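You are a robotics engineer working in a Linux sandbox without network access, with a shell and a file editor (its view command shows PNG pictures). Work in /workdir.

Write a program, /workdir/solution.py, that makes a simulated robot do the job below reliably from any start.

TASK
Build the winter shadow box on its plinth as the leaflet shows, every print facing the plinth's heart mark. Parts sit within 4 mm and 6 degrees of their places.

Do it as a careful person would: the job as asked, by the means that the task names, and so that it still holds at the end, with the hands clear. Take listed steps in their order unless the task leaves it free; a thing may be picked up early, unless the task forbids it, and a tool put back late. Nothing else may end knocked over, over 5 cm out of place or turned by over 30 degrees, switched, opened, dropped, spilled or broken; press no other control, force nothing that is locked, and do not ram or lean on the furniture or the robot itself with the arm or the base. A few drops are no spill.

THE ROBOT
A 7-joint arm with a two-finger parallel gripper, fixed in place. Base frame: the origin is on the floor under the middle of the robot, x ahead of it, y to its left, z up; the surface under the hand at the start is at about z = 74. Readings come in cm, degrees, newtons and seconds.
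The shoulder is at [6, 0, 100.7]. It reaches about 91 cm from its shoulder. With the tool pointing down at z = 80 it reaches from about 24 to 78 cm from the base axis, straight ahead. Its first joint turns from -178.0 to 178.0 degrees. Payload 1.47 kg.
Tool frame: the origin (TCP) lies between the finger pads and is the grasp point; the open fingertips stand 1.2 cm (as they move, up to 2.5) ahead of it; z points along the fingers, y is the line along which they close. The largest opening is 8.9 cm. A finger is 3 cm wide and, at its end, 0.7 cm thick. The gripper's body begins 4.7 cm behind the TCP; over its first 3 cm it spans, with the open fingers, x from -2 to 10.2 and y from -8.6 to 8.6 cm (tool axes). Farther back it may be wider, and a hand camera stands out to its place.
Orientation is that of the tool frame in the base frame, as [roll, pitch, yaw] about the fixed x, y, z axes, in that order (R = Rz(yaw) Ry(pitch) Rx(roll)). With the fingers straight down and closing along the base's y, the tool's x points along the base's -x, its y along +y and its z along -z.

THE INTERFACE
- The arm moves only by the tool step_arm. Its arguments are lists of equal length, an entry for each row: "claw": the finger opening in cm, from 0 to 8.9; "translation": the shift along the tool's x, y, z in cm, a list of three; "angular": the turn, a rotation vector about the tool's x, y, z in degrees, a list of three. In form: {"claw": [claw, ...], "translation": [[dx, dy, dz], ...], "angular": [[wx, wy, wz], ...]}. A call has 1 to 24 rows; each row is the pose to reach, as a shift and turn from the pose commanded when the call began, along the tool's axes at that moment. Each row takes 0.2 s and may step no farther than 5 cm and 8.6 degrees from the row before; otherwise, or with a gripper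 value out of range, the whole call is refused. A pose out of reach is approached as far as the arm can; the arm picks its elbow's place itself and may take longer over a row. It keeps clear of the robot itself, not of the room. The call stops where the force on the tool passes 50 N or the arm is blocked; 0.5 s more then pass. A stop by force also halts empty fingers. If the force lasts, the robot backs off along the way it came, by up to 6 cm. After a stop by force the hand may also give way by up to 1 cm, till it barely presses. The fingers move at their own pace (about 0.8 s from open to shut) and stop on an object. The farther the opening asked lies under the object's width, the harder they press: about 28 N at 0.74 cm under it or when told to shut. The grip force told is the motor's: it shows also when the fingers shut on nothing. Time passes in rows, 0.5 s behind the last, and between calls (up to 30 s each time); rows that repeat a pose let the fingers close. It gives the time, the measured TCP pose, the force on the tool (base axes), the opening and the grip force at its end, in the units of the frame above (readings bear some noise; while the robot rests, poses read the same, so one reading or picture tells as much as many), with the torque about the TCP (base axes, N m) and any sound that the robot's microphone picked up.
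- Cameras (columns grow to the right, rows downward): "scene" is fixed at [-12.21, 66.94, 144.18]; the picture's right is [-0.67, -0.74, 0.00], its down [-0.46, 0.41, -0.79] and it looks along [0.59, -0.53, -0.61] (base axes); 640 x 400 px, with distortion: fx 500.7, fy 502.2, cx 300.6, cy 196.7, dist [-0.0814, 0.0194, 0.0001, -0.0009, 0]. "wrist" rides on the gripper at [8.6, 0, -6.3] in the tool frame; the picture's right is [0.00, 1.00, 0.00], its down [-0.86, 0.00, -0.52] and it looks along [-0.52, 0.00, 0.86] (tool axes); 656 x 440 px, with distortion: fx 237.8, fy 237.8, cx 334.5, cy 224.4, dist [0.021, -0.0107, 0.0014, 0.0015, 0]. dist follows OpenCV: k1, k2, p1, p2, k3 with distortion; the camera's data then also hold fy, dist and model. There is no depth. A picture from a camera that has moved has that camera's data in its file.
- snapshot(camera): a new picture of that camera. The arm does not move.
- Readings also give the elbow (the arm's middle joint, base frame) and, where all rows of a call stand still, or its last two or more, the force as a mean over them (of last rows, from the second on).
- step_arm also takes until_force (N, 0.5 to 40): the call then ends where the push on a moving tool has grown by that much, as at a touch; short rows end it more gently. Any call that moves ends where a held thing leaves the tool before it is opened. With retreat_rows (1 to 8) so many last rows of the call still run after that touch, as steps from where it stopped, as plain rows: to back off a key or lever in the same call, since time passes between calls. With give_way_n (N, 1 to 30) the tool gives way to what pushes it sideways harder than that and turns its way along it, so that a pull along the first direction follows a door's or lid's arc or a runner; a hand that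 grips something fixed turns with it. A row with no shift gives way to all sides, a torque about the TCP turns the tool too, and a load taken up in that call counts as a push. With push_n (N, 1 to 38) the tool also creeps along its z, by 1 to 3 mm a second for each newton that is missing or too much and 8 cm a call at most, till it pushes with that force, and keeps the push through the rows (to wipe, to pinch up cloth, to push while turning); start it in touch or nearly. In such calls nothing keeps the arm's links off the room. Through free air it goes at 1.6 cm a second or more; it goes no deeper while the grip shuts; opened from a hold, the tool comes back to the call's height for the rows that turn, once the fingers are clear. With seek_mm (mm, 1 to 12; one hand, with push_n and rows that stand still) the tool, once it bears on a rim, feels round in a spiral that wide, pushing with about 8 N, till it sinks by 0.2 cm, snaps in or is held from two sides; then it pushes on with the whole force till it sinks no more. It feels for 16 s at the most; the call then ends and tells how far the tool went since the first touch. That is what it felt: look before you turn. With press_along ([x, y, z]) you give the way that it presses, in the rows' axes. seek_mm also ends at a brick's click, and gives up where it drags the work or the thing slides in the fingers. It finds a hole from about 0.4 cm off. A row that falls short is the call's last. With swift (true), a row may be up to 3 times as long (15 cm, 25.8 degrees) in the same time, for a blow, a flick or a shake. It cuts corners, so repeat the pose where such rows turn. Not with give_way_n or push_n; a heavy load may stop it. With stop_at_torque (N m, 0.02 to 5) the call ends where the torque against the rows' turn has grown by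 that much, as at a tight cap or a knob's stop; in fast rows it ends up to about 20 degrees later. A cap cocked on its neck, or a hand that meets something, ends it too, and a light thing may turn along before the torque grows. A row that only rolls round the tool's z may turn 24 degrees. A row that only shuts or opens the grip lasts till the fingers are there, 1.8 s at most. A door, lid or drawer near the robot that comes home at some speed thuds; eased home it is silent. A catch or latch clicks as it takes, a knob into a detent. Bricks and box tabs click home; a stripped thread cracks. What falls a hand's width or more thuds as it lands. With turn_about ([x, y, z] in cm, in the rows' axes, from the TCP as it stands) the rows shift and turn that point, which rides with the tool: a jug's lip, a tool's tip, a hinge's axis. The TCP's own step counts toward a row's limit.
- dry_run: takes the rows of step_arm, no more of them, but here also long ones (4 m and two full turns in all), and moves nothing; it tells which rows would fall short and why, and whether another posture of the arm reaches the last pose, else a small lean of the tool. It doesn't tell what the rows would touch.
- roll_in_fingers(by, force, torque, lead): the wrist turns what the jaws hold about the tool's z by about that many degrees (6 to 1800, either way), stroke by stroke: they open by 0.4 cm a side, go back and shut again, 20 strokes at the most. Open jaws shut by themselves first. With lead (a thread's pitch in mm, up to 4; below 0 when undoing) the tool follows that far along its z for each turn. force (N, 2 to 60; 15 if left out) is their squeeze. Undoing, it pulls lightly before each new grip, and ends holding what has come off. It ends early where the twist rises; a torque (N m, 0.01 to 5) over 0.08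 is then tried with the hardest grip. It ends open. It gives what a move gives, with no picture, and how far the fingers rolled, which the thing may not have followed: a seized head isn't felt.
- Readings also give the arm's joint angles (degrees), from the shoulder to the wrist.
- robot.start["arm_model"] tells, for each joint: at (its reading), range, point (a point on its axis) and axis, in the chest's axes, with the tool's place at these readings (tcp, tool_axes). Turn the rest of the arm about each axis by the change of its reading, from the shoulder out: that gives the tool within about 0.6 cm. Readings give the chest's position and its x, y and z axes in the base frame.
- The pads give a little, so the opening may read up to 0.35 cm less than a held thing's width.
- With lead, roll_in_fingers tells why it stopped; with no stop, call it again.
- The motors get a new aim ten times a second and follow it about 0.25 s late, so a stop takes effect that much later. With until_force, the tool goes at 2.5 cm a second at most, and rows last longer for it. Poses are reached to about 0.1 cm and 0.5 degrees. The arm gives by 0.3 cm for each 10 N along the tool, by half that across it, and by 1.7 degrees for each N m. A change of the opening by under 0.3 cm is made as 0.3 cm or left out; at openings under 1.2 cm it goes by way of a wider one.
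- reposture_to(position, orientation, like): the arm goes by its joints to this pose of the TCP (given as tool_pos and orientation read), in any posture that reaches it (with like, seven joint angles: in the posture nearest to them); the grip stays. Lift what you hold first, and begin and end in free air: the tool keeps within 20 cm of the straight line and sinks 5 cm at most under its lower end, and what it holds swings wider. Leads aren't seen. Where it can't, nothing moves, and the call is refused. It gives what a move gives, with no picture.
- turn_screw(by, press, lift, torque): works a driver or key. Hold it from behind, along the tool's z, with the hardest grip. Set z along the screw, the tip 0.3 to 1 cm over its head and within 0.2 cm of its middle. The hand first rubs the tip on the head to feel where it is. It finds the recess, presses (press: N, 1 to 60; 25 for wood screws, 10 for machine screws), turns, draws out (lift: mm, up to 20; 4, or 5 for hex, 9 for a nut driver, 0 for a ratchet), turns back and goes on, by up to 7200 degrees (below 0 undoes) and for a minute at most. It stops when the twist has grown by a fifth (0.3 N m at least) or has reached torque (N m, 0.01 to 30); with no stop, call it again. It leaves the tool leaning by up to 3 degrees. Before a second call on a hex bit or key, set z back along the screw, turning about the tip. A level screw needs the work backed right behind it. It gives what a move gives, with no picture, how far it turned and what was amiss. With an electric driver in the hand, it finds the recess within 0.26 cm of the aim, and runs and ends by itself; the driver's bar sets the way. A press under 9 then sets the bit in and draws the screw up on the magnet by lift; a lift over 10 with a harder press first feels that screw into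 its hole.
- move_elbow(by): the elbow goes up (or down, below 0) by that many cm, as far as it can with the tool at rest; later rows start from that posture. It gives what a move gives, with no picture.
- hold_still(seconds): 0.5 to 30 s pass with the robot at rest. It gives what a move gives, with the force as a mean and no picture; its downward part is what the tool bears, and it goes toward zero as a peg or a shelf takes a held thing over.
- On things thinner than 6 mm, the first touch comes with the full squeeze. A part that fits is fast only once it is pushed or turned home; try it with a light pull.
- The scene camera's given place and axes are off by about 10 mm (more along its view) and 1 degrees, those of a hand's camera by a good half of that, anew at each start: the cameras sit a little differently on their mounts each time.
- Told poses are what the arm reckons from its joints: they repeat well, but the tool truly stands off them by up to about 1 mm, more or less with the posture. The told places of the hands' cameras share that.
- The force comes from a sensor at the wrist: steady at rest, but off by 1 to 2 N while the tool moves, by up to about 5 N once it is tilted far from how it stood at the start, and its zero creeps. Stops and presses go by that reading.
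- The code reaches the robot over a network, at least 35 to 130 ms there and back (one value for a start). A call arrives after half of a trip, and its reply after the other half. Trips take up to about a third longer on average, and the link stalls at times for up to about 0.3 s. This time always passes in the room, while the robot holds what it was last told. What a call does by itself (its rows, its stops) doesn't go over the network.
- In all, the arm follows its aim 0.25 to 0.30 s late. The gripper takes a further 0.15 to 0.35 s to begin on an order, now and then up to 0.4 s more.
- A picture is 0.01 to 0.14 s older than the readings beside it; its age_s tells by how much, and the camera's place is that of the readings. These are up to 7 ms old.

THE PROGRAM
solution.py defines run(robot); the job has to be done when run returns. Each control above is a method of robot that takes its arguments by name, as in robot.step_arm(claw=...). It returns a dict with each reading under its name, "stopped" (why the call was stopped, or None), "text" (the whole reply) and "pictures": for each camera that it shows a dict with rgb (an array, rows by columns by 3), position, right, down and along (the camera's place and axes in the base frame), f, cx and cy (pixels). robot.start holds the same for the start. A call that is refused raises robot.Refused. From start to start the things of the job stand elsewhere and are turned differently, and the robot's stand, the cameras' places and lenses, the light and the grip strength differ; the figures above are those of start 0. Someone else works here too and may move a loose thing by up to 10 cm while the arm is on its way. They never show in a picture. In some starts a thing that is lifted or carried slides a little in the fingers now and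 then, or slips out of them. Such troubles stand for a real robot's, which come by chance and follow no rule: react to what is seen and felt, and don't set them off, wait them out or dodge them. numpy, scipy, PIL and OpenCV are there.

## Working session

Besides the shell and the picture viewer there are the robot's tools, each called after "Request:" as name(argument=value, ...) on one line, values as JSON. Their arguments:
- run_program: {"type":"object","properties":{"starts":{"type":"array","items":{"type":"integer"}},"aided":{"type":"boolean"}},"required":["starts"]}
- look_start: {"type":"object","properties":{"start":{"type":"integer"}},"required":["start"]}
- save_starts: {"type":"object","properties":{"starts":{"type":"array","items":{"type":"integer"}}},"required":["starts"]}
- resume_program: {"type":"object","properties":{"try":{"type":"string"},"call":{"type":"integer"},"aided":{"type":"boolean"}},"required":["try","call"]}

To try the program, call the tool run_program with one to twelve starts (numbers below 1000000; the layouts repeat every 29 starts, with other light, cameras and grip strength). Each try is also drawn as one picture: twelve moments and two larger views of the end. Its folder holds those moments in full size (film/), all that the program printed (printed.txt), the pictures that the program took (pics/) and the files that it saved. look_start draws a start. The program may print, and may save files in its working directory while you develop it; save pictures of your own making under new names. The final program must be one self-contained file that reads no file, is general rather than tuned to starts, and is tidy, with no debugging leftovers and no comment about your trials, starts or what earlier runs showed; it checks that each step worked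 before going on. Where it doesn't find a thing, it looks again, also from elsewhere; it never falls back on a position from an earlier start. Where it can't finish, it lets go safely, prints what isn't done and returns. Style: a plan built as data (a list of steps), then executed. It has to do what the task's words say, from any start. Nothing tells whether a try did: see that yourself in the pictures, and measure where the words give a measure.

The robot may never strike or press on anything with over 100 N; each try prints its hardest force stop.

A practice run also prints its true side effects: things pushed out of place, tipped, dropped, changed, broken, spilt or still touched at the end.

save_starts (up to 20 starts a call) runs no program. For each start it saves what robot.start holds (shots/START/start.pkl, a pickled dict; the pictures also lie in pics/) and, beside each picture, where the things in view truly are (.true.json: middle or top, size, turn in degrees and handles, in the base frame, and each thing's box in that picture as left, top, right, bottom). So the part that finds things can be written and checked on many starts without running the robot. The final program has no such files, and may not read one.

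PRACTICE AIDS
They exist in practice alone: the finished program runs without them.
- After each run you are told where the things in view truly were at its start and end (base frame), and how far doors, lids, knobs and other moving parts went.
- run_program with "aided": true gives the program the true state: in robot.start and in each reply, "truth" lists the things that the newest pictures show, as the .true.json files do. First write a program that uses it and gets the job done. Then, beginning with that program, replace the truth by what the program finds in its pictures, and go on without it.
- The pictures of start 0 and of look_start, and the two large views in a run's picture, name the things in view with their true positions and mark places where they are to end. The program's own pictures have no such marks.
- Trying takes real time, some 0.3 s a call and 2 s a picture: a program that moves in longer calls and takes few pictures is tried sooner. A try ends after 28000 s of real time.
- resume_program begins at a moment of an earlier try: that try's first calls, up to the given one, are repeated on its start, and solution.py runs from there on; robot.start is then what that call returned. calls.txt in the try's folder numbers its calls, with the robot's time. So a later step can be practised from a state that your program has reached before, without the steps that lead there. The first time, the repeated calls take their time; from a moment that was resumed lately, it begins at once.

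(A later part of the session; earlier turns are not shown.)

Request:
run_program(starts=[179,189,192,194,191,185,200,174,175,176,177,178], aided=true)

```text
start 179: the program ran to its end; ended at 791 s after 399 calls; force stops 0; side effects: none; picture: runs/029_start179/film.png
truly, at the start (base frame, cm): night sky panel middle [51.7, 41.5, 80.5], turned -90.0 degrees; snowy hills panel middle [43.2, 41.5, 78.9], turned -90.0 degrees; village panel middle [38.7, 41.5, 78.7], turned -90.0 degrees; fir tree middle [33.2, 45.5, 78.2], turned -90.0 degrees; snowman middle [33.2, 37.5, 78.0], turned -90.0 degrees; side wall middle [46.7, 2.5, 80.5], turned -90.0 degrees; side wall middle [51.7, 2.5, 80.5], turned -90.0 degrees; window frame middle [47.5, 41.5, 80.5], turned -90.0 degrees; heart topper middle [27.7, 45.5, 77.8], turned -90.0 degrees; round topper middle [27.7, 37.5, 77.8], turned -90.0 degrees; battery tea light middle [22.7, 21.7, 76.8], turned 130.0 degrees; shadow box lid middle [36.5, 2.5, 76.4], turned 168.0 degrees; slotted plinth middle [36.2, 22.0, 76.0], turned -90.0 degrees; shadow box kit board middle [39.2, 22.0, 75.3], turned -90.0 degrees; shadow box leaflet middle [72.1, 22.2, 87.3], turned -108.0 degrees; folded teal t-shirt middle [58.2, -18.4, 77.0], turned -89.0 degrees
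truly, at the end (base frame, cm): side wall middle [36.2, 28.7, 80.9], turned -180.0 degrees; heart topper middle [36.2, 24.4, 89.1], turned -90.0 degrees; round topper middle [36.2, 19.6, 89.1], turned -90.0 degrees; shadow box lid middle [36.2, 22.0, 86.5], turned -90.0 degrees; slotted plinth middle [36.1, 22.0, 76.0], turned -90.0 degrees; shadow box kit board middle [39.2, 22.0, 75.3], turned -90.0 degrees
The shadow box is built.

start 189: the program ran to its end; ended at 923 s after 490 calls; force stops 0; side effects: none; picture: runs/029_start189/film.png
truly, at the start (base frame, cm): night sky panel middle [51.7, 41.5, 80.5], turned -90.0 degrees; snowy hills panel middle [43.2, 41.5, 78.9], turned -90.0 degrees; village panel middle [38.7, 41.5, 78.7], turned -90.0 degrees; fir tree middle [33.2, 45.5, 78.2], turned -90.0 degrees; snowman middle [33.2, 37.5, 78.0], turned -90.0 degrees; side wall middle [46.7, 2.5, 80.5], turned -90.0 degrees; side wall middle [51.7, 2.5, 80.5], turned -90.0 degrees; window frame middle [47.5, 41.5, 80.5], turned -90.0 degrees; heart topper middle [27.7, 45.5, 77.8], turned -90.0 degrees; round topper middle [27.7, 37.5, 77.8], turned -90.0 degrees; battery tea light middle [58.7, 15.3, 75.8], turned 90.0 degrees; shadow box lid middle [29.7, 4.2, 76.4], turned -162.0 degrees; folded teal t-shirt middle [58.2, -18.4, 77.0], turned -89.0 degrees; folded teal t-shirt middle [58.8, -17.8, 75.0], turned -91.0 degrees; slotted plinth middle [36.2, 22.0, 76.0], turned -90.0 degrees; shadow box kit board middle [39.2, 22.0, 75.3], turned -90.0 degrees
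truly, at the end (base frame, cm): side wall middle [36.2, 28.8, 80.9], turned -180.0 degrees; window frame middle [30.6, 22.1, 80.9], turned -90.0 degrees; heart topper middle [36.3, 24.5, 89.1], turned -91.0 degrees; round topper middle [36.3, 19.7, 89.1], turned -91.0 degrees; shadow box lid middle [36.3, 22.1, 86.5], turned -91.0 degrees; slotted plinth middle [36.2, 22.0, 76.0], turned -90.0 degrees; shadow box kit board middle [39.2, 22.0, 75.3], turned -90.0 degrees
The shadow box is built.

start 192: the program ran to its end; ended at 984 s after 514 calls; force stops 0; side effects: none; picture: runs/029_start192/film.png
truly, at the start (base frame, cm): night sky panel middle [51.7, 41.5, 80.5], turned -90.0 degrees; snowy hills panel middle [43.2, 41.5, 78.9], turned -90.0 degrees; village panel middle [38.7, 41.5, 78.7], turned -90.0 degrees; fir tree middle [33.2, 45.5, 78.2], turned -90.0 degrees; snowman middle [33.2, 37.5, 78.0], turned -90.0 degrees; side wall middle [46.7, 2.5, 80.5], turned -90.0 degrees; side wall middle [51.7, 2.5, 80.5], turned -90.0 degrees; window frame middle [47.5, 41.5, 80.5], turned -90.0 degrees; heart topper middle [27.7, 45.5, 77.8], turned -90.0 degrees; round topper middle [27.7, 37.5, 77.8], turned -90.0 degrees; battery tea light middle [59.0, 22.7, 75.8], turned -90.0 degrees; shadow box lid middle [28.9, 2.9, 76.4], turned -66.0 degrees; slotted plinth middle [36.2, 22.0, 76.0], turned -90.0 degrees; shadow box kit board middle [39.2, 22.0, 75.3], turned -90.0 degrees; folded teal t-shirt middle [58.2, -18.4, 77.0], turned -89.0 degrees
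truly, at the end (base frame, cm): side wall middle [36.2, 28.8, 80.9], turned 180.0 degrees; side wall middle [36.2, 15.3, 80.9], turned 180.0 degrees; window frame middle [30.6, 22.0, 80.9], turned -90.0 degrees; heart topper middle [36.3, 24.5, 89.1], turned -90.0 degrees; round topper middle [36.3, 19.7, 89.1], turned -90.0 degrees; shadow box lid middle [36.3, 22.1, 86.6], turned -90.0 degrees; slotted plinth middle [36.2, 22.0, 76.0], turned -90.0 degrees; shadow box kit board middle [39.2, 22.0, 75.3], turned -90.0 degrees
set the tea light in its well: the tea light does not come to stand
The shadow box is built.

start 194: the program ran to its end; ended at 903 s after 471 calls; force stops 0; side effects: none; picture: runs/029_start194/film.png
truly, at the start (base frame, cm): night sky panel middle [56.7, 46.5, 80.5], turned -90.0 degrees; snowy hills panel middle [48.2, 46.5, 78.9], turned -90.0 degrees; village panel middle [43.7, 46.5, 78.7], turned -90.0 degrees; fir tree middle [38.2, 50.5, 78.2], turned -90.0 degrees; snowman middle [38.2, 42.5, 78.0], turned -90.0 degrees; side wall middle [51.7, 7.5, 80.5], turned -90.0 degrees; side wall middle [56.7, 7.5, 80.5], turned -90.0 degrees; window frame middle [52.5, 46.5, 80.5], turned -90.0 degrees; heart topper middle [32.7, 50.5, 77.8], turned -90.0 degrees; round topper middle [32.7, 42.5, 77.8], turned -90.0 degrees; battery tea light middle [60.7, 17.2, 76.8], turned -53.0 degrees; shadow box lid middle [38.2, 7.5, 76.4], turned -90.0 degrees; slotted plinth middle [41.2, 27.0, 76.0], turned -90.0 degrees; shadow box kit board middle [44.2, 27.0, 75.3], turned -90.0 degrees
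truly, at the end (base frame, cm): side wall middle [41.2, 33.7, 80.9], turned -180.0 degrees; side wall middle [41.2, 20.2, 80.9], turned -180.0 degrees; window frame middle [35.6, 27.0, 80.9], turned -90.0 degrees; heart topper middle [41.2, 29.4, 89.1], turned -90.0 degrees; round topper middle [41.2, 24.6, 89.1], turned -90.0 degrees; shadow box lid middle [41.3, 27.0, 86.5], turned -90.0 degrees; slotted plinth middle [41.2, 27.0, 76.0], turned -90.0 degrees; shadow box kit board middle [44.2, 27.0, 75.3], turned -90.0 degrees; shadow box leaflet middle [75.5, 29.3, 87.3], turned -93.0 degrees
set the tea light in its well: the tea light does not go in
put the lid on: the fingers met something on their way to the lid
The shadow box is built.

start 191: the program ran to its end; ended at 823 s after 429 calls; force stops 0; side effects: none; picture: runs/029_start191/film.png
truly, at the start (base frame, cm): night sky panel middle [51.7, 46.5, 80.5], turned -90.0 degrees; snowy hills panel middle [43.2, 46.5, 78.9], turned -90.0 degrees; village panel middle [38.7, 46.5, 78.7], turned -90.0 degrees; fir tree middle [33.2, 50.5, 78.2], turned -90.0 degrees; snowman middle [33.2, 42.5, 78.0], turned -90.0 degrees; side wall middle [46.7, 7.5, 80.5], turned -90.0 degrees; side wall middle [51.7, 7.5, 80.5], turned -90.0 degrees; window frame middle [47.5, 46.5, 80.5], turned -90.0 degrees; heart topper middle [27.7, 50.5, 77.8], turned -90.0 degrees; round topper middle [27.7, 42.5, 77.8], turned -90.0 degrees; battery tea light middle [48.1, 17.6, 77.3], turned 157.0 degrees; shadow box lid middle [29.4, 5.4, 76.4], turned 170.0 degrees; folded teal t-shirt middle [58.2, -13.4, 77.0], turned -89.0 degrees; folded teal t-shirt middle [58.8, -12.8, 75.0], turned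 -91.0 degrees; shadow box leaflet middle [69.2, 23.9, 87.3], turned -91.0 degrees; slotted plinth middle [36.2, 27.0, 76.0], turned -90.0 degrees
truly, at the end (base frame, cm): side wall middle [36.2, 33.8, 80.9], turned 180.0 degrees; side wall middle [36.2, 20.2, 80.9], turned 180.0 degrees; window frame middle [30.5, 27.1, 80.9], turned -90.0 degrees; heart topper middle [36.2, 29.4, 89.1], turned -90.0 degrees; round topper middle [36.3, 24.7, 89.1], turned -90.0 degrees; shadow box lid middle [36.2, 27.0, 86.5], turned -90.0 degrees; slotted plinth middle [36.2, 27.0, 76.0], turned -90.0 degrees; shadow box kit board middle [39.2, 27.0, 75.3], turned -90.0 degrees; shadow box leaflet middle [69.2, 23.9, 87.3], turned -91.0 degrees
The shadow box is built.

start 185: the program ran to its end; ended at 807 s after 404 calls; force stops 0; side effects: none; picture: runs/029_start185/film.png
truly, at the start (base frame, cm): night sky panel middle [61.7, 51.5, 80.5], turned -90.0 degrees; snowy hills panel middle [53.2, 51.5, 78.9], turned -90.0 degrees; village panel middle [48.7, 51.5, 78.7], turned -90.0 degrees; fir tree middle [43.2, 55.5, 78.2], turned -90.0 degrees; snowman middle [43.2, 47.5, 78.0], turned -90.0 degrees; side wall middle [56.7, 12.5, 80.5], turned -90.0 degrees; side wall middle [61.7, 12.5, 80.5], turned -90.0 degrees; window frame middle [57.5, 51.5, 80.5], turned -90.0 degrees; heart topper middle [37.7, 55.5, 77.8], turned -90.0 degrees; round topper middle [37.7, 47.5, 77.8], turned -90.0 degrees; battery tea light middle [62.1, 35.0, 77.3], turned 45.0 degrees; shadow box lid middle [41.4, 6.8, 76.4], turned -84.0 degrees; slotted plinth middle [46.2, 32.0, 76.0], turned -90.0 degrees; folded teal t-shirt middle [68.2, -8.4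, 77.0], turned -89.0 degrees; shadow box kit board middle [49.2, 32.0, 75.3], turned -90.0 degrees
truly, at the end (base frame, cm): snowman middle [42.8, 28.6, 78.4], turned -90.0 degrees; side wall middle [46.2, 38.8, 80.9], turned -180.0 degrees; side wall middle [46.2, 25.3, 80.9], turned -180.0 degrees; window frame middle [40.6, 32.0, 80.9], turned -90.0 degrees; heart topper middle [46.2, 34.5, 89.1], turned -90.0 degrees; round topper middle [46.2, 29.8, 89.1], turned -90.0 degrees; shadow box lid middle [46.2, 32.2, 86.5], turned -90.0 degrees; slotted plinth middle [46.2, 32.0, 76.0], turned -90.0 degrees; shadow box kit board middle [49.2, 32.0, 75.3], turned -90.0 degrees
The shadow box is built.

start 200: the program ran to its end; ended at 832 s after 404 calls; force stops 0; side effects: none; picture: runs/029_start200/film.png
truly, at the start (base frame, cm): night sky panel middle [66.7, 41.5, 80.5], turned -90.0 degrees; snowy hills panel middle [58.2, 41.5, 78.9], turned -90.0 degrees; village panel middle [53.7, 41.5, 78.7], turned -90.0 degrees; fir tree middle [48.2, 45.5, 78.2], turned -90.0 degrees; snowman middle [48.2, 37.5, 78.0], turned -90.0 degrees; side wall middle [61.7, 2.5, 80.5], turned -90.0 degrees; side wall middle [66.7, 2.5, 80.5], turned -90.0 degrees; window frame middle [62.5, 41.5, 80.5], turned -90.0 degrees; heart topper middle [42.7, 45.5, 77.8], turned -90.0 degrees; round topper middle [42.7, 37.5, 77.8], turned -90.0 degrees; battery tea light middle [63.3, 31.1, 77.3], turned 41.0 degrees; shadow box lid middle [42.4, 1.3, 76.4], turned 95.0 degrees; slotted plinth middle [51.2, 22.0, 76.0], turned -90.0 degrees; shadow box kit board middle [54.2, 22.0, 75.3], turned -90.0 degrees
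truly, at the end (base frame, cm): snowman middle [47.8, 18.6, 78.4], turned -90.0 degrees; side wall middle [51.3, 28.7, 80.9], turned 180.0 degrees; side wall middle [51.2, 15.2, 80.9], turned 180.0 degrees; window frame middle [45.6, 22.0, 80.9], turned -90.0 degrees; heart topper middle [51.3, 24.4, 89.1], turned -90.0 degrees; round topper middle [51.3, 19.6, 89.1], turned -90.0 degrees; shadow box lid middle [51.3, 22.0, 86.5], turned 90.0 degrees; slotted plinth middle [51.2, 22.0, 76.0], turned -90.0 degrees; shadow box kit board middle [54.2, 22.0, 75.3], turned -90.0 degrees
The shadow box is built.

start 174: the program ran to its end; ended at 743 s after 365 calls; force stops 0; side effects: none; picture: runs/029_start174/film.png
truly, at the start (base frame, cm): night sky panel middle [51.7, 36.5, 80.5], turned -90.0 degrees; snowy hills panel middle [43.2, 36.5, 78.9], turned -90.0 degrees; village panel middle [38.7, 36.5, 78.7], turned -90.0 degrees; fir tree middle [33.2, 40.5, 78.2], turned -90.0 degrees; snowman middle [33.2, 32.5, 78.0], turned -90.0 degrees; side wall middle [46.7, -2.5, 80.5], turned -90.0 degrees; side wall middle [51.7, -2.5, 80.5], turned -90.0 degrees; window frame middle [47.5, 36.5, 80.5], turned -90.0 degrees; heart topper middle [27.7, 40.5, 77.8], turned -90.0 degrees; round topper middle [27.7, 32.5, 77.8], turned -90.0 degrees; battery tea light middle [48.3, 12.3, 77.3], turned 78.0 degrees; shadow box lid middle [34.2, -6.6, 76.4], turned 38.0 degrees; slotted plinth middle [36.2, 17.0, 76.0], turned -90.0 degrees; shadow box kit board middle [39.2, 17.0, 75.3], turned -90.0 degrees; shadow box leaflet middle [69.2, 24.5, 87.3], turned -93.0 degrees
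truly, at the end (base frame, cm): side wall middle [36.2, 23.8, 80.9], turned -180.0 degrees; side wall middle [36.3, 10.3, 80.9], turned -179.0 degrees; window frame middle [30.6, 17.0, 80.9], turned -90.0 degrees; heart topper middle [36.2, 19.5, 89.1], turned -90.0 degrees; round topper middle [36.2, 14.7, 89.1], turned -90.0 degrees; shadow box lid middle [36.2, 17.1, 86.5], turned 90.0 degrees; slotted plinth middle [36.2, 17.0, 76.0], turned -90.0 degrees; shadow box kit board middle [39.2, 17.0, 75.3], turned -90.0 degrees; shadow box leaflet middle [69.2, 24.5, 87.3], turned -93.0 degrees
The shadow box is built.

start 175: the program ran to its end; ended at 735 s after 361 calls; force stops 0; side effects: none; picture: runs/029_start175/film.png
truly, at the start (base frame, cm): night sky panel middle [51.7, 46.5, 80.5], turned -90.0 degrees; snowy hills panel middle [43.2, 46.5, 78.9], turned -90.0 degrees; village panel middle [38.7, 46.5, 78.7], turned -90.0 degrees; fir tree middle [33.2, 50.5, 78.2], turned -90.0 degrees; snowman middle [33.2, 42.5, 78.0], turned -90.0 degrees; side wall middle [46.7, 7.5, 80.5], turned -90.0 degrees; side wall middle [51.7, 7.5, 80.5], turned -90.0 degrees; window frame middle [47.5, 46.5, 80.5], turned -90.0 degrees; heart topper middle [27.7, 50.5, 77.8], turned -90.0 degrees; round topper middle [27.7, 42.5, 77.8], turned -90.0 degrees; battery tea light middle [46.6, 24.3, 77.3], turned 171.0 degrees; shadow box lid middle [33.2, 7.5, 76.4], turned -90.0 degrees; slotted plinth middle [36.2, 27.0, 76.0], turned -90.0 degrees; shadow box kit board middle [39.2, 27.0, 75.3], turned -90.0 degrees; shadow box leaflet middle [69.4, 28.4, 87.3], turned -85.0 degrees
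truly, at the end (base frame, cm): village panel middle [34.8, 27.0, 79.1], turned -90.0 degrees; fir tree middle [32.8, 30.4, 78.6], turned -90.0 degrees; snowman middle [32.8, 23.6, 78.4], turned -90.0 degrees; side wall middle [36.2, 33.7, 80.9], turned -180.0 degrees; side wall middle [36.2, 20.2, 80.9], turned -180.0 degrees; window frame middle [30.6, 27.0, 80.9], turned -90.0 degrees; heart topper middle [36.2, 29.4, 89.1], turned -90.0 degrees; round topper middle [36.3, 24.6, 89.1], turned -90.0 degrees; shadow box lid middle [36.2, 27.0, 86.5], turned -90.0 degrees; slotted plinth middle [36.2, 27.0, 76.0], turned -90.0 degrees; shadow box kit board middle [39.2, 27.0, 75.3], turned -90.0 degrees; shadow box leaflet middle [69.4, 28.4, 87.3], turned -85.0 degrees
The shadow box is built.

start 176: the program ran to its end; ended at 767 s after 368 calls; force stops 0; side effects: none; picture: runs/029_start176/film.png
truly, at the start (base frame, cm): night sky panel middle [56.7, 31.5, 80.5], turned -90.0 degrees; snowy hills panel middle [48.2, 31.5, 78.9], turned -90.0 degrees; village panel middle [43.7, 31.5, 78.7], turned -90.0 degrees; fir tree middle [38.2, 35.5, 78.2], turned -90.0 degrees; snowman middle [38.2, 27.5, 78.0], turned -90.0 degrees; side wall middle [51.7, -7.5, 80.5], turned -90.0 degrees; side wall middle [56.7, -7.5, 80.5], turned -90.0 degrees; window frame middle [52.5, 31.5, 80.5], turned -90.0 degrees; heart topper middle [32.7, 35.5, 77.8], turned -90.0 degrees; round topper middle [32.7, 27.5, 77.8], turned -90.0 degrees; battery tea light middle [57.2, 11.1, 77.3], turned 126.0 degrees; shadow box lid middle [40.0, -7.4, 76.4], turned 30.0 degrees; slotted plinth middle [41.2, 12.0, 76.0], turned -90.0 degrees; shadow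 box kit board middle [44.2, 12.0, 75.3], turned -90.0 degrees; shadow box leaflet middle [75.9, 9.4, 87.3], turned -96.0 degrees; folded teal t-shirt middle [63.2, -28.4, 77.0], turned -89.0 degrees
truly, at the end (base frame, cm): side wall middle [41.3, 18.8, 80.9], turned 180.0 degrees; side wall middle [41.2, 5.3, 80.9], turned 180.0 degrees; window frame middle [35.6, 12.1, 80.9], turned -90.0 degrees; heart topper middle [41.3, 14.5, 89.1], turned -90.0 degrees; round topper middle [41.3, 9.7, 89.1], turned -90.0 degrees; shadow box lid middle [41.3, 12.1, 86.5], turned 90.0 degrees; slotted plinth middle [41.2, 12.0, 76.0], turned -90.0 degrees; shadow box kit board middle [44.2, 12.0, 75.3], turned -90.0 degrees
The shadow box is built.

start 177: the program ran to its end; ended at 797 s after 418 calls; force stops 0; side effects: none; picture: runs/029_start177/film.png
truly, at the start (base frame, cm): night sky panel middle [51.7, 41.5, 80.5], turned -90.0 degrees; snowy hills panel middle [43.2, 41.5, 78.9], turned -90.0 degrees; village panel middle [38.7, 41.5, 78.7], turned -90.0 degrees; fir tree middle [33.2, 45.5, 78.2], turned -90.0 degrees; snowman middle [33.2, 37.5, 78.0], turned -90.0 degrees; side wall middle [46.7, 2.5, 80.5], turned -90.0 degrees; side wall middle [51.7, 2.5, 80.5], turned -90.0 degrees; window frame middle [47.5, 41.5, 80.5], turned -90.0 degrees; heart topper middle [27.7, 45.5, 77.8], turned -90.0 degrees; round topper middle [27.7, 37.5, 77.8], turned -90.0 degrees; battery tea light middle [51.1, 20.2, 77.3], turned 60.0 degrees; shadow box lid middle [35.6, 0.8, 76.4], turned -56.0 degrees; shadow box kit board middle [39.2, 22.0, 75.3], turned -90.0 degrees; slotted plinth middle [36.2, 22.0, 76.0], turned -90.0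 degrees; shadow box leaflet middle [66.0, 23.0, 87.3], turned -91.0 degrees; yellow t-shirt middle [61.4, 63.3, 77.7], its own corners (two of the hem, then the upper outer ends) [[62.8, 58.4, 74.5], [56.8, 60.2, 74.6], [52.7, 63.1, 74.5], [62.7, 66.8, 74.6]], the middle of its top edge [56.8, 61.5, 79.1], 18% lying open
truly, at the end (base frame, cm): village panel middle [34.8, 22.0, 79.1], turned -90.0 degrees; fir tree middle [32.8, 25.4, 78.6], turned -90.0 degrees; snowman middle [32.8, 18.6, 78.4], turned -90.0 degrees; side wall middle [36.2, 28.8, 80.9], turned 180.0 degrees; side wall middle [36.2, 15.3, 80.9], turned 180.0 degrees; window frame middle [30.6, 22.1, 80.9], turned -90.0 degrees; heart topper middle [36.2, 24.4, 89.1], turned -91.0 degrees; round topper middle [36.2, 19.6, 89.1], turned -90.0 degrees; shadow box lid middle [36.2, 22.1, 86.5], turned -90.0 degrees; slotted plinth middle [36.2, 22.0, 76.0], turned -90.0 degrees; shadow box kit board middle [39.2, 22.0, 75.3], turned -90.0 degrees; shadow box leaflet middle [66.0, 23.0, 87.3], turned -91.0 degrees
set the tea light in its well: the tea light slipped out
The shadow box is built.

start 178: the program ran to its end; ended at 734 s after 374 calls; force stops 0; side effects: none; picture: runs/029_start178/film.png
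truly, at the start (base frame, cm): night sky panel middle [51.7, 41.5, 80.5], turned -90.0 degrees; snowy hills panel middle [43.2, 41.5, 78.9], turned -90.0 degrees; village panel middle [38.7, 41.5, 78.7], turned -90.0 degrees; fir tree middle [33.2, 45.5, 78.2], turned -90.0 degrees; snowman middle [33.2, 37.5, 78.0], turned -90.0 degrees; side wall middle [46.7, 2.5, 80.5], turned -90.0 degrees; side wall middle [51.7, 2.5, 80.5], turned -90.0 degrees; window frame middle [47.5, 41.5, 80.5], turned -90.0 degrees; heart topper middle [27.7, 45.5, 77.8], turned -90.0 degrees; round topper middle [27.7, 37.5, 77.8], turned -90.0 degrees; battery tea light middle [47.8, 15.4, 77.3], turned 175.0 degrees; shadow box lid middle [34.4, -2.4, 76.4], turned 34.0 degrees; slotted plinth middle [36.2, 22.0, 76.0], turned -90.0 degrees; shadow box kit board middle [39.2, 22.0, 75.3], turned -90.0 degrees
truly, at the end (base frame, cm): side wall middle [36.2, 28.8, 80.9], turned 180.0 degrees; side wall middle [36.2, 15.3, 80.9], turned 180.0 degrees; window frame middle [30.5, 22.0, 80.9], turned -90.0 degrees; heart topper middle [36.2, 24.5, 89.1], turned -90.0 degrees; round topper middle [36.2, 19.7, 89.1], turned -90.0 degrees; shadow box lid middle [36.2, 22.1, 86.5], turned 90.0 degrees; slotted plinth middle [36.1, 22.0, 76.0], turned -90.0 degrees; shadow box kit board middle [39.2, 22.0, 75.3], turned -90.0 degrees
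The shadow box is built.
```

```bash
cd /workdir; python3 dev/sum.py 029 14
```

```text
## runs/029_start174 0 
## runs/029_start175 1 
## runs/029_start176 2 
## runs/029_start177 3 
   snowy [99] BUMP [ 4.36 12.38 0.74] [ 0.4 1.1 -0.3] 0.28 
   snowy [104] set_down [1.3 0. 0. ] 0 hold [-0. 2.6 8.49] yaw -90 pitch 0 slid 0.99
   tea [148] STOP step_arm stopped in row 10: the held thing left the tool; the commanded pose is now the measured one [12.03 -2.39 10.8 ] [0.3, 0.2, 0.2] 2.92
   tea [148] BUMP [12.04 -2.39 9.01] [0.3 0.2 0.2] 2.92 
   tea [148] TROUBLE lift_to the tea light slipped out
   tea [149] let_go False [12.03 -2.39 10.8 ] | battery tea light [12.76 -2.29 0.34] tilt 0 yaw 57.0
   window [290] BUMP [11.16 19.5 0.72] [1.5 0. 0.1] 0.28 
   window [294] set_down [10.5 19.5 -0.4] 0 hold [-0. 0. 10.57] yaw -90 pitch 0 slid 1.32
## runs/029_start178 4 
   left [197] BUMP [12.92 6.06 -1.19] [0.3 0.3 0.6] 0.27 
   left [205] set_down [0. 7.55 0. ] 0 hold [ 0. -0. 9.87] yaw -180 pitch 0 slid 0.82
   left [213] set_down [0. 7.55 0. ] 0 hold [ 0. -0. 9.49] yaw -180 pitch 0 slid 0.44
## runs/029_start179 5 
## runs/029_start185 11 
   snowy [103] set_down [ 1.3 0. -0. ] 0 hold [0. 2.09 7.81] yaw -90 pitch 12 slid 0.36
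   snowy [104] inhand [ 0.05 -0.08 0.11] tilt 3
   snowy [120] match [ 0.01 0.05 0.28 -0. -0.56 -0. ] 0.55 | snowy hills panel [ 0.63 -0.09 2.18] tilt 0 yaw -90.0
   window [259] BUMP [11.16 19.55 0.78] [ 1.4 0.6 -0.5] 0.27 
   window [263] set_down [10.5 19.5 -0.4] 0 hold [ 0. -0.68 10.97] yaw -90 pitch 16 slid 1.81
   window [268] inhand [ 0.05 -0.28 -0.07] tilt 0
   window [272] inhand [ 0.03 -0.31 -0.07] tilt 0
   round [349] BUMP [-8.64 15.49 0.7 ] [ 1. 0.1 -0.6] 0.31 
   round [353] set_down [-9.3 15.5 -0.4] 0 hold [0. 0. 6.32] yaw -90 pitch 0 slid 2.07
   round [354] inhand [ 0.05 -0.16 -0.02] tilt 4
## runs/029_start189 15 
   fir [51] BUMP [-3.14 23.46 0.78] [1.3 0.3 0.1] 0.33 
   fir [53] BUMP [-3.18 23.49 1.75] [ 1.6 -0.2 0.4] 0.33 
   fir [57] set_down [-3.8 23.5 -0.4] 0 hold [-0. -0. 6.75] yaw -90 pitch 0 slid 2.50
   snowy [120] set_down [ 1.3 -0. 0. ] 0 hold [-0. 2.6 7.79] yaw -90 pitch 0 slid 0.29
   right [351] set_down [ 0. -7.55 0. ] 0 hold [ 0. -0. 9.75] yaw -180 pitch 0 slid 0.70
## runs/029_start191 17 
   left [225] BUMP [ 10.39 -19.47 0.75] [ 2. -0.5 -1.1] 0.32 
   left [229] set_down [ 9.7 -19.5 -0.4] 0 hold [-0. 0. 10.72] yaw -90 pitch 0 slid 1.67
   right [271] BUMP [ 15.44 -19.49 0.79] [ 1.6 -0.6 -0.5] 0.28 
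   right [275] set_down [ 14.7 -19.5 -0.4] 0 hold [-0. 0. 10.55] yaw -91 pitch 1 slid 1.50
## runs/029_start192 18 
   snowy [115] match [-0.05 -0.05 0.28 -0. 0.78 -0. ] 0.57 | snowy hills panel [ 0.57 -0.09 2.42] tilt 0 yaw -90.0
   tea [260] let_go False [ 0.02 0.02 18.08] | snowy hills panel [ 0.57 -0.09 2.42] tilt 0 yaw -90.0
## runs/029_start194 20 
   tea [184] TROUBLE lower_in the tea light does not go in calls 7
   tea [185] let_go True [ 3.26 -0.04 2.55] | battery tea light [ 3.31 -0. 1.86] tilt 0 yaw -169.0
   lid [378] TROUBLE take the fingers met something on their way to the lid
   lid [379] let_go False [ -2.97 -19.46 3.33] | shadow box lid [ -5.41 -17.69 -0.54] tilt 0 yaw -90.0
## runs/029_start200 26 
   heart [395] inhand [-0.01 -0.02 0.15] tilt 3
```

View /workdir/runs/029_start176/film.png

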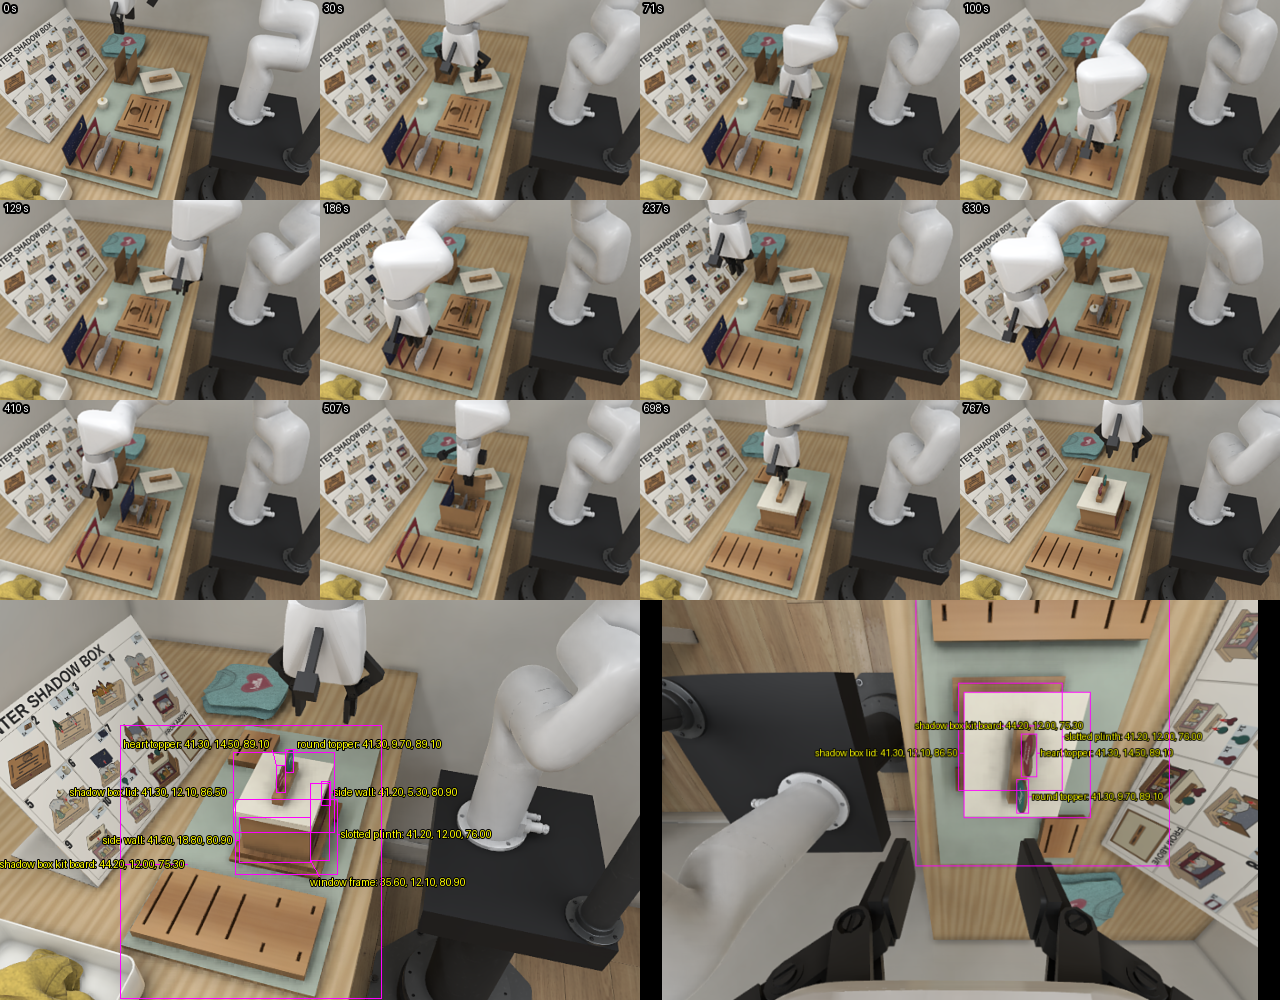

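```bash
cd /workdir && for s in 194 192 189 179 177; do echo "#### $s"; sed -n '/== set the tea/,/== set the night/p' runs/029_start$s/out.txt | sed 's/  */ /g' | cut -c1-190; done; sed -n '/== put the lid/,/== set the round/p' runs/029_start194/out.txt | sed 's/  */ /g' | cut -c1-190
```

```text
#### 194
[111] == set the tea light in its well 211.9
[123] pose lid 3 [ -2.99 -19.6 -0.69] 1.0 0 0.48 | shadow box lid [ -3.01 -19.5 -0.54] tilt 0 yaw -90.0
[123] pose tea light 3 [19.15 -9.84 -0.91] 26.6 0 0.5 | battery tea light [19.5 -9.83 -0.14] tilt 27 yaw -53.0
[129] pose tea light 3 [19.13 -9.83 -1. ] 24.4 0 0.65 | battery tea light [19.5 -9.83 -0.14] tilt 27 yaw -53.0
[133] match [0.09 0.01 0. 0. 0. 0. ] 0.62 | battery tea light [19.5 -9.83 -0.14] tilt 27 yaw -53.0
[136] took tea light 3.72 yaw 1 pitch 15 [9.8, 42.8, 8.5, 81.6, -1.9, 70.4, -162.7]
[139] lift_to 8.0
[143] set_down [13. -7.5 -0.6] 0 hold [-0.26 0. 2.11] yaw -60 pitch 9
[158] pose lid 3 [ -3. -19.57 -0.71] 1.1 0 0.57 | shadow box lid [ -3.01 -19.5 -0.54] tilt 0 yaw -90.0
[158] pose tea light 3 [13.04 -7.59 -0.52] 3.9 0 0.44 | battery tea light [13. -7.52 0.36] tilt 0 yaw -109.0
[164] pose tea light 3 [12.98 -7.57 -0.64] 2.2 0 0.58 | battery tea light [13. -7.52 0.36] tilt 0 yaw -109.0
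[167] match [-0.06 0.02 0. 0. 0. 0. ] 0.64 | battery tea light [13. -7.52 0.36] tilt 0 yaw -109.0
[170] took tea light 3.72 yaw -120 pitch 0 [24.6, 22.3, -2.7, 116.6, 1.6, 41.2, -39.2]
[173] lift_to 7.5
[177] set_down [ 3.19 -4.2 1.4 ] 0 hold [ 0. -0. 1.68] yaw -180 pitch 0
[184] TROUBLE lower_in the tea light does not go in
[185] let_go True [ 3.26 -0.04 2.55] | battery tea light [ 3.31 -0. 1.86] tilt 0 yaw -169.0
[206] pose lid 3 [ -2.98 -19.55 -0.66] 1.2 0 0.56 | shadow box lid [ -3.01 -19.5 -0.54] tilt 0 yaw -90.0
[206] pose tea light 3 [24.17 -6. -0.83] 83.4 39 0.12 | side wall [ 15.49 -19.52 3.56] tilt 0 yaw -90.0
[206] pose tea light 3 [ 2.7 -5.55 -0.38] 74.2 63 0.19 | battery tea light [ 3.31 -4.1 2.36] tilt 0 yaw -169.0
[206] pose tea light 3 [ 24.84 -16.73 -1.02] 69.0 -119 0.11 | side wall [ 15.49 -19.52 3.56] tilt 0 yaw -90.0
[206] pose tea light 3 [24.19 -0.59 -0.86] 60.4 -40 0.04 | battery tea light [ 3.31 -4.1 2.36] tilt 0 yaw -169.0
[212] pose tea light 3 [ 3.3 -4.23 1.39] 3.0 40 0.53 | battery tea light [ 3.31 -4.1 2.36] tilt 0 yaw -169.0
[215] match [-0.09 0.16 0. 0. 0. 0. ] 0.37 | battery tea light [ 3.31 -4.1 2.36] tilt 0 yaw -169.0
[218] took tea light 3.72 yaw -192 pitch 0 [24.9, 8.5, 5.6, 132.5, -1.1, 38.9, 43.4]
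[220] lift_to 7.4
[224] set_down [ 3.19 -4.2 1.4 ] 0 hold [0. 0. 1.81] yaw -180 pitch 0
[227] lower_in [0.02 0.02 0.68] [ 0.7 -0.3 0.8]
[234] match [0.01 0.03 0. 0. 0. 0. ] 0.64 | battery tea light [ 3.21 -0. 0.96] tilt 0 yaw -155.0
[234] == set the night sky in its slot 441.9
#### 192
[115] == set the tea light in its well 221.9
[127] pose lid 3 [ -7.2 -19.2 -0.72] 1.5 24 0.49 | shadow box lid [ -7.32 -19.2 -0.48] tilt 0 yaw -66.0
[127] pose tea light 3 [22.16 0.71 -1.1 ] 82.9 0 0.4 | battery tea light [22.77 0.61 -1.08] tilt 90 yaw -90.0
[133] pose tea light 3 [22.06 0.68 -1.16] 86.8 0 0.53 | battery tea light [22.77 0.61 -1.08] tilt 90 yaw -90.0
[138] match [0.16 0.05 0. 0. 0. 0. ] 0.46 | battery tea light [22.77 0.61 -1.08] tilt 90 yaw -90.0
[141] took tea light 3.69 yaw 1 pitch 0 [20.9, 31.7, 2.8, 102.6, -2.3, 45.7, -156.0]
[144] lift_to 1.6
[146] set_down [13. 0. -0.08] 87 hold [-1.75 0. 0.55] yaw -30 pitch 0
[161] pose lid 3 [ -7.24 -19.23 -0.72] 1.0 24 0.61 | shadow box lid [ -7.32 -19.2 -0.48] tilt 0 yaw -66.0
[161] pose tea light 3 [12.93 0.23 -0.01] 88.4 -35 0.36 | battery tea light [13.57 -0.29 0.02] tilt 90 yaw -121.0
[167] pose tea light 3 [12.9 0.22 -0.01] 88.4 -35 0.4 | battery tea light [13.57 -0.29 0.02] tilt 90 yaw -121.0
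[173] match [ 0.08 0.06 -0. 0. 0. 0. ] 0.44 | battery tea light [13.57 -0.29 0.02] tilt 90 yaw -121.0
[176] took tea light 3.69 yaw -31 pitch 0 [29.7, 16.0, -2.0, 124.8, 1.1, 39.2, -122.5]
[179] lift_to 2.5
[181] set_down [13. -5. -0.11] 88 hold [-1.82 0. 0.5 ] yaw -90 pitch 0
[196] pose lid 3 [ -7.25 -19.21 -0.72] 1.3 24 0.61 | shadow box lid [ -7.32 -19.2 -0.48] tilt 0 yaw -66.0
[196] pose tea light 3 [12.85 -5.01 -0. ] 89.8 85 0.37 | battery tea light [12.77 -5.99 0.02] tilt 90 yaw 180.0
[202] pose tea light 3 [12.85 -4.99 0.07] 89.8 -95 0.41 | battery tea light [12.77 -5.99 0.02] tilt 90 yaw 180.0
[206] match [0.06 0.06 0. 0. 0. 0. ] 0.44 | battery tea light [12.77 -5.99 0.02] tilt 90 yaw 180.0
[209] took tea light 3.72 yaw -91 pitch 15 [36.6, 18.0, -9.3, 121.5, -13.6, 48.7, -52.2]
[214] lift_to 2.4
[216] set_down [13. -5. 0.1] 28 hold [-2.07 0. 1.66] yaw -210 pitch 47
[231] pose lid 3 [ -7.24 -19.23 -0.72] 1.2 24 0.61 | shadow box lid [ -7.32 -19.2 -0.48] tilt 0 yaw -66.0
[231] pose tea light 3 [15.67 -6.12 -0.04] 89.6 155 0.47 | battery tea light [14.77 -5.79 0.02] tilt 90 yaw 61.0
[237] pose tea light 3 [15.73 -6.14 0.07] 84.6 -24 0.6 | battery tea light [14.77 -5.79 0.02] tilt 90 yaw 61.0
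[242] match [ 0.23 -0.01 -0. 0. 0. 0. ] 0.67 | battery tea light [14.77 -5.79 0.02] tilt 90 yaw 61.0
[245] took tea light 3.72 yaw -28 pitch 15 [32.2, 12.1, -9.9, 134.0, -21.8, 26.0, -110.6]
[252] lift_to 2.4
[254] set_down [13. -5. 0.1] 28 hold [-1.67 0. 1.13] yaw -210 pitch 42
[260] let_go False [ 0.02 0.02 18.08] | snowy hills panel [ 0.57 -0.09 2.42] tilt 0 yaw -90.0
[274] pose lid 3 [ -7.24 -19.23 -0.74] 1.2 24 0.62 | shadow box lid [ -7.32 -19.2 -0.48] tilt 0 yaw -66.0
[274] pose tea light 3 [12.04 -4.4 -0.43] 3.7 0 0.42 | battery tea light [11.97 -4.39 0.42] tilt 0 yaw -74.0
[280] pose tea light 3 [12.03 -4.38 -0.56] 1.6 0 0.57 | battery tea light [11.97 -4.39 0.42] tilt 0 yaw -74.0
[283] match [-0.08 0.04 0. 0. 0. 0. ] 0.54 | battery tea light [11.97 -4.39 0.42] tilt 0 yaw -74.0
[286] took tea light 3.69 yaw -156 pitch 0 [31.4, 12.8, -8.6, 130.9, 3.0, 36.3, -3.4]
[289] lift_to 7.5
[293] set_down [ 3.2 -4.2 1.4] 0 hold [-0. 0. 1.86] yaw -180 pitch 0
[296] lower_in [-0.02 -0.05 0.71] [ 0. -1. 1.1]
[303] match [ 0. 0.02 -0.01 0. 0. 0. ] 0.58 | battery tea light [ 3.07 -0.09 1.02] tilt 0 yaw -99.0
[303] == set the night sky in its slot 551.5
#### 189
[130] == set the tea light in its well 241.4
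[142] pose lid 3 [ -6.47 -17.89 -0.73] 0.9 -72 0.48 | shadow box lid [ -6.53 -17.83 -0.53] tilt 0 yaw -162.0
[142] pose tea light 3 [21.96 -6.72 -1.1 ] 80.3 2 0.4 | battery tea light [22.48 -6.74 -1.13] tilt 90 yaw 90.0
[148] pose tea light 3 [21.83 -6.72 -1.15] 84.5 1 0.53 | battery tea light [22.48 -6.74 -1.13] tilt 90 yaw 90.0
[153] match [ 0.14 0.05 -0. 0. 0. 0. ] 0.4 | battery tea light [22.48 -6.74 -1.13] tilt 90 yaw 90.0
[156] took tea light 3.72 yaw 1 pitch 0 [20.1, 27.2, -4.0, 109.8, 2.4, 43.1, -166.7]
[159] lift_to 1.6
[161] set_down [13. -5. -0.02] 84 hold [-1.69 0. 0.61] yaw 0 pitch 0
[176] pose lid 3 [ -6.5 -17.9 -0.77] 1.1 -72 0.61 | shadow box lid [ -6.53 -17.83 -0.53] tilt 0 yaw -162.0
[176] pose tea light 3 [12.86 -5.05 -0.12] 86.8 180 0.41 | battery tea light [13.68 -5.04 -0.03] tilt 90 yaw 89.0
[182] pose tea light 3 [12.81 -5.03 -0.04] 88.8 180 0.49 | battery tea light [13.68 -5.04 -0.03] tilt 90 yaw 89.0
[186] match [-0.09 0.02 0. 0. 0. 0. ] 0.54 | battery tea light [13.68 -5.04 -0.03] tilt 90 yaw 89.0
[189] took tea light 3.68 yaw -181 pitch 0 [33.8, 13.7, -12.5, 128.7, 4.8, 37.9, 18.6]
[192] lift_to 2.5
[194] set_down [13. -5. -0.12] 89 hold [-1.81 0. 0.49] yaw -90 pitch 0
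[209] pose lid 3 [ -6.47 -17.9 -0.8 ] 0.9 -72 0.62 | shadow box lid [ -6.53 -17.83 -0.53] tilt 0 yaw -162.0
[209] pose tea light 3 [13.07 -5.05 -0.13] 89.3 95 0.45 | battery tea light [12.98 -4.14 -0.03] tilt 90 yaw 180.0
[215] pose tea light 3 [13.03 -5.02 -0.02] 88.8 -85 0.55 | battery tea light [12.98 -4.14 -0.03] tilt 90 yaw 180.0
[219] match [-0.08 -0. 0. 0. 0. 0. ] 0.63 | battery tea light [12.98 -4.14 -0.03] tilt 90 yaw 180.0
[222] took tea light 3.68 yaw -90 pitch 15 [34.2, 18.1, -6.9, 121.3, -14.8, 48.9, -52.0]
[227] lift_to 2.3
[229] set_down [13. -5. 0.1] 28 hold [-1.67 0. 0.93] yaw -210 pitch 46
[244] pose lid 3 [ -6.46 -17.87 -0.75] 1.1 -72 0.62 | shadow box lid [ -6.53 -17.83 -0.53] tilt 0 yaw -162.0
[244] pose tea light 3 [11.99 -4.58 -0.65] 5.3 0 0.46 | battery tea light [11.88 -4.44 0.37] tilt 0 yaw 51.0
[250] pose tea light 3 [11.95 -4.45 -0.59] 1.7 0 0.6 | battery tea light [11.88 -4.44 0.37] tilt 0 yaw 51.0
[253] match [-0.09 0.03 0. 0. 0. 0. ] 0.61 | battery tea light [11.88 -4.44 0.37] tilt 0 yaw 51.0
[256] took tea light 3.68 yaw -156 pitch 0 [32.4, 12.8, -9.8, 131.0, 3.7, 36.4, -4.1]
[259] lift_to 7.6
[263] set_down [ 3.2 -4.2 1.4] 0 hold [ 0. -0. 1.79] yaw -180 pitch 0
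[266] lower_in [-0.04 -0. 0.75] [-0.3 -0.6 0.3]
[273] match [-0.06 -0.02 -0.05 0. 0. 0. ] 0.63 | battery tea light [ 3.08 -0.03 0.97] tilt 0 yaw 27.0
[273] == set the night sky in its slot 491.6
#### 179
[111] == set the tea light in its well 209.1
[123] pose lid 3 [ 0.38 -19.61 -0.69] 0.5 78 0.65 | shadow box lid [ 0.34 -19.51 -0.57] tilt 0 yaw 168.0
[123] pose tea light 3 [-13.15 -0.31 -0.93] 25.2 180 0.58 | battery tea light [-13.47 -0.32 -0.17] tilt 27 yaw 130.0
[129] pose tea light 3 [-13.12 -0.33 -1.03] 25.9 180 0.62 | battery tea light [-13.47 -0.32 -0.17] tilt 27 yaw 130.0
[133] match [ 0.06 0. -0. 0. 0. 0. ] 0.67 | battery tea light [-13.47 -0.32 -0.17] tilt 27 yaw 130.0
[136] took tea light 3.72 yaw -183 pitch 15 [65.5, -23.0, -9.7, 172.1, -37.5, 28.2, 92.7]
[141] lift_to 9.9
[145] set_down [13. -0. -0.6] 0 hold [-0.3 0. 2.09] yaw -240 pitch 11
[160] pose lid 3 [ 0.39 -19.62 -0.68] 0.5 78 0.64 | shadow box lid [ 0.34 -19.51 -0.57] tilt 0 yaw 168.0
[160] pose tea light 3 [13.05 -0.14 -0.56] 3.8 0 0.46 | battery tea light [13.03 -0.11 0.33] tilt 0 yaw 77.0
[166] pose tea light 3 [13.05 -0.15 -0.67] 2.3 0 0.58 | battery tea light [13.03 -0.11 0.33] tilt 0 yaw 77.0
[169] match [-0.09 0.03 0. 0. 0. 0. ] 0.65 | battery tea light [13.03 -0.11 0.33] tilt 0 yaw 77.0
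[172] took tea light 3.67 yaw -132 pitch 0 [34.0, 17.0, -7.3, 124.8, 3.6, 38.4, -23.7]
[175] lift_to 7.6
[179] set_down [ 3.2 -4.2 1.4] 0 hold [0. 0. 1.75] yaw -180 pitch 0
[182] lower_in [-0.03 0.01 0.73] [0.1 0.1 0.4]
[189] match [ 0.02 0.01 -0.07 0. 0. 0. ] 0.62 | battery tea light [ 3.23 -0.01 0.93] tilt 0 yaw 27.0
[189] == set the night sky in its slot 364.4
#### 177
[122] == set the tea light in its well 227.1
[134] pose lid 3 [ -0.57 -21.22 -0.68] 1.2 34 0.61 | shadow box lid [ -0.52 -21.2 -0.56] tilt 0 yaw -56.0
[134] pose tea light 3 [14.98 -1.88 -0.57] 5.6 0 0.42 | battery tea light [14.96 -1.79 0.34] tilt 0 yaw 60.0
[140] pose tea light 3 [14.95 -1.84 -0.58] 2.8 0 0.55 | battery tea light [14.96 -1.79 0.34] tilt 0 yaw 60.0
[143] match [-0.02 -0. 0. 0. 0. 0. ] 0.63 | battery tea light [14.96 -1.79 0.34] tilt 0 yaw 60.0
[146] took tea light 3.72 yaw -120 pitch 0 [32.5, 18.6, -8.6, 122.3, 4.3, 39.6, -39.1]
[148] STOP step_arm stopped in row 10: the held thing left the tool; the commanded pose is now the measured one [12.03 -2.39 10.8 ] [0.3, 0.2, 0.2] 2.92
[148] BUMP [12.04 -2.39 9.01] [0.3 0.2 0.2] 2.92 stopped in row 10: the held thing left the tool; the commanded pose is now the measured one
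[148] TROUBLE lift_to the tea light slipped out
[149] let_go False [12.03 -2.39 10.8 ] | battery tea light [12.76 -2.29 0.34] tilt 0 yaw 57.0
[163] pose lid 3 [ -0.55 -21.22 -0.67] 1.4 34 0.49 | shadow box lid [ -0.52 -21.2 -0.56] tilt 0 yaw -56.0
[163] pose tea light 3 [12.75 -2.35 -0.54] 5.0 0 0.39 | battery tea light [12.76 -2.29 0.34] tilt 0 yaw 57.0
[169] pose tea light 3 [12.71 -2.3 -0.58] 2.3 0 0.51 | battery tea light [12.76 -2.29 0.34] tilt 0 yaw 57.0
[172] match [0.01 0.06 0. 0. 0. 0. ] 0.62 | battery tea light [12.76 -2.29 0.34] tilt 0 yaw 57.0
[175] took tea light 3.72 yaw -144 pitch 0 [34.8, 15.0, -10.1, 127.6, 4.1, 37.7, -14.3]
[178] lift_to 7.6
[182] set_down [ 3.2 -4.2 1.4] 0 hold [-0. 0. 1.86] yaw -180 pitch 0
[185] lower_in [-0.05 -0.02 0.6 ] [ 0.4 -0.1 0.6]
[192] match [-0.06 -0.02 -0.01 0. 0. 0. ] 0.59 | battery tea light [ 3.16 -0. 0.94] tilt 0 yaw 22.0
[192] == set the night sky in its slot 341.3
[355] == put the lid on 710.6
[367] pose lid 3 [ -3.01 -19.56 -0.67] 1.3 0 0.45 | shadow box lid [ -3.01 -19.5 -0.54] tilt 0 yaw -90.0
[373] pose lid 3 [ -3.03 -19.52 -0.69] 0.5 0 0.68 | shadow box lid [ -3.01 -19.5 -0.54] tilt 0 yaw -90.0
[376] match [-0.02 -0.02 0. 0. 0. 0. ] 0.74 | shadow box lid [ -3.01 -19.5 -0.54] tilt 0 yaw -90.0
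[378] TROUBLE take the fingers met something on their way to the lid
[379] let_go False [ -2.97 -19.46 3.33] | shadow box lid [ -5.41 -17.69 -0.54] tilt 0 yaw -90.0
[393] pose lid 3 [ -5.37 -17.69 -0.66] 0.7 0 0.54 | shadow box lid [ -5.41 -17.69 -0.54] tilt 0 yaw -90.0
[399] pose lid 3 [ -5.43 -17.7 -0.71] 0.6 0 0.7 | shadow box lid [ -5.41 -17.69 -0.54] tilt 0 yaw -90.0
[403] match [0.02 0. 0. 0. 0. 0. ] 0.72 | shadow box lid [ -5.41 -17.69 -0.54] tilt 0 yaw -90.0
[406] took lid 1.8 yaw -90 pitch 15 [33.9, -17.2, -26.3, 163.2, 15.2, 30.4, -94.2]
[410] lift_to 1.7
[411] match [-0.03 -0.03 -0.07 -0.7 0.36 0.3 ] 0.68 | shadow box lid [-0.09 0. 12.66] tilt 0 yaw -90.0
[414] lower_in [ 0.04 -0.02 -0.09] [0.4 0.3 1.5]
[421] match [ 0.08 -0.06 -0.09 -0.02 0.01 0.1 ] 0.72 | shadow box lid [0.11 0. 9.56] tilt 0 yaw -90.0
[421] handle [ 0.08 -0.02 10.92 -0. -0. -0.55]
[421] == set the round topper in its slot 805.2
```

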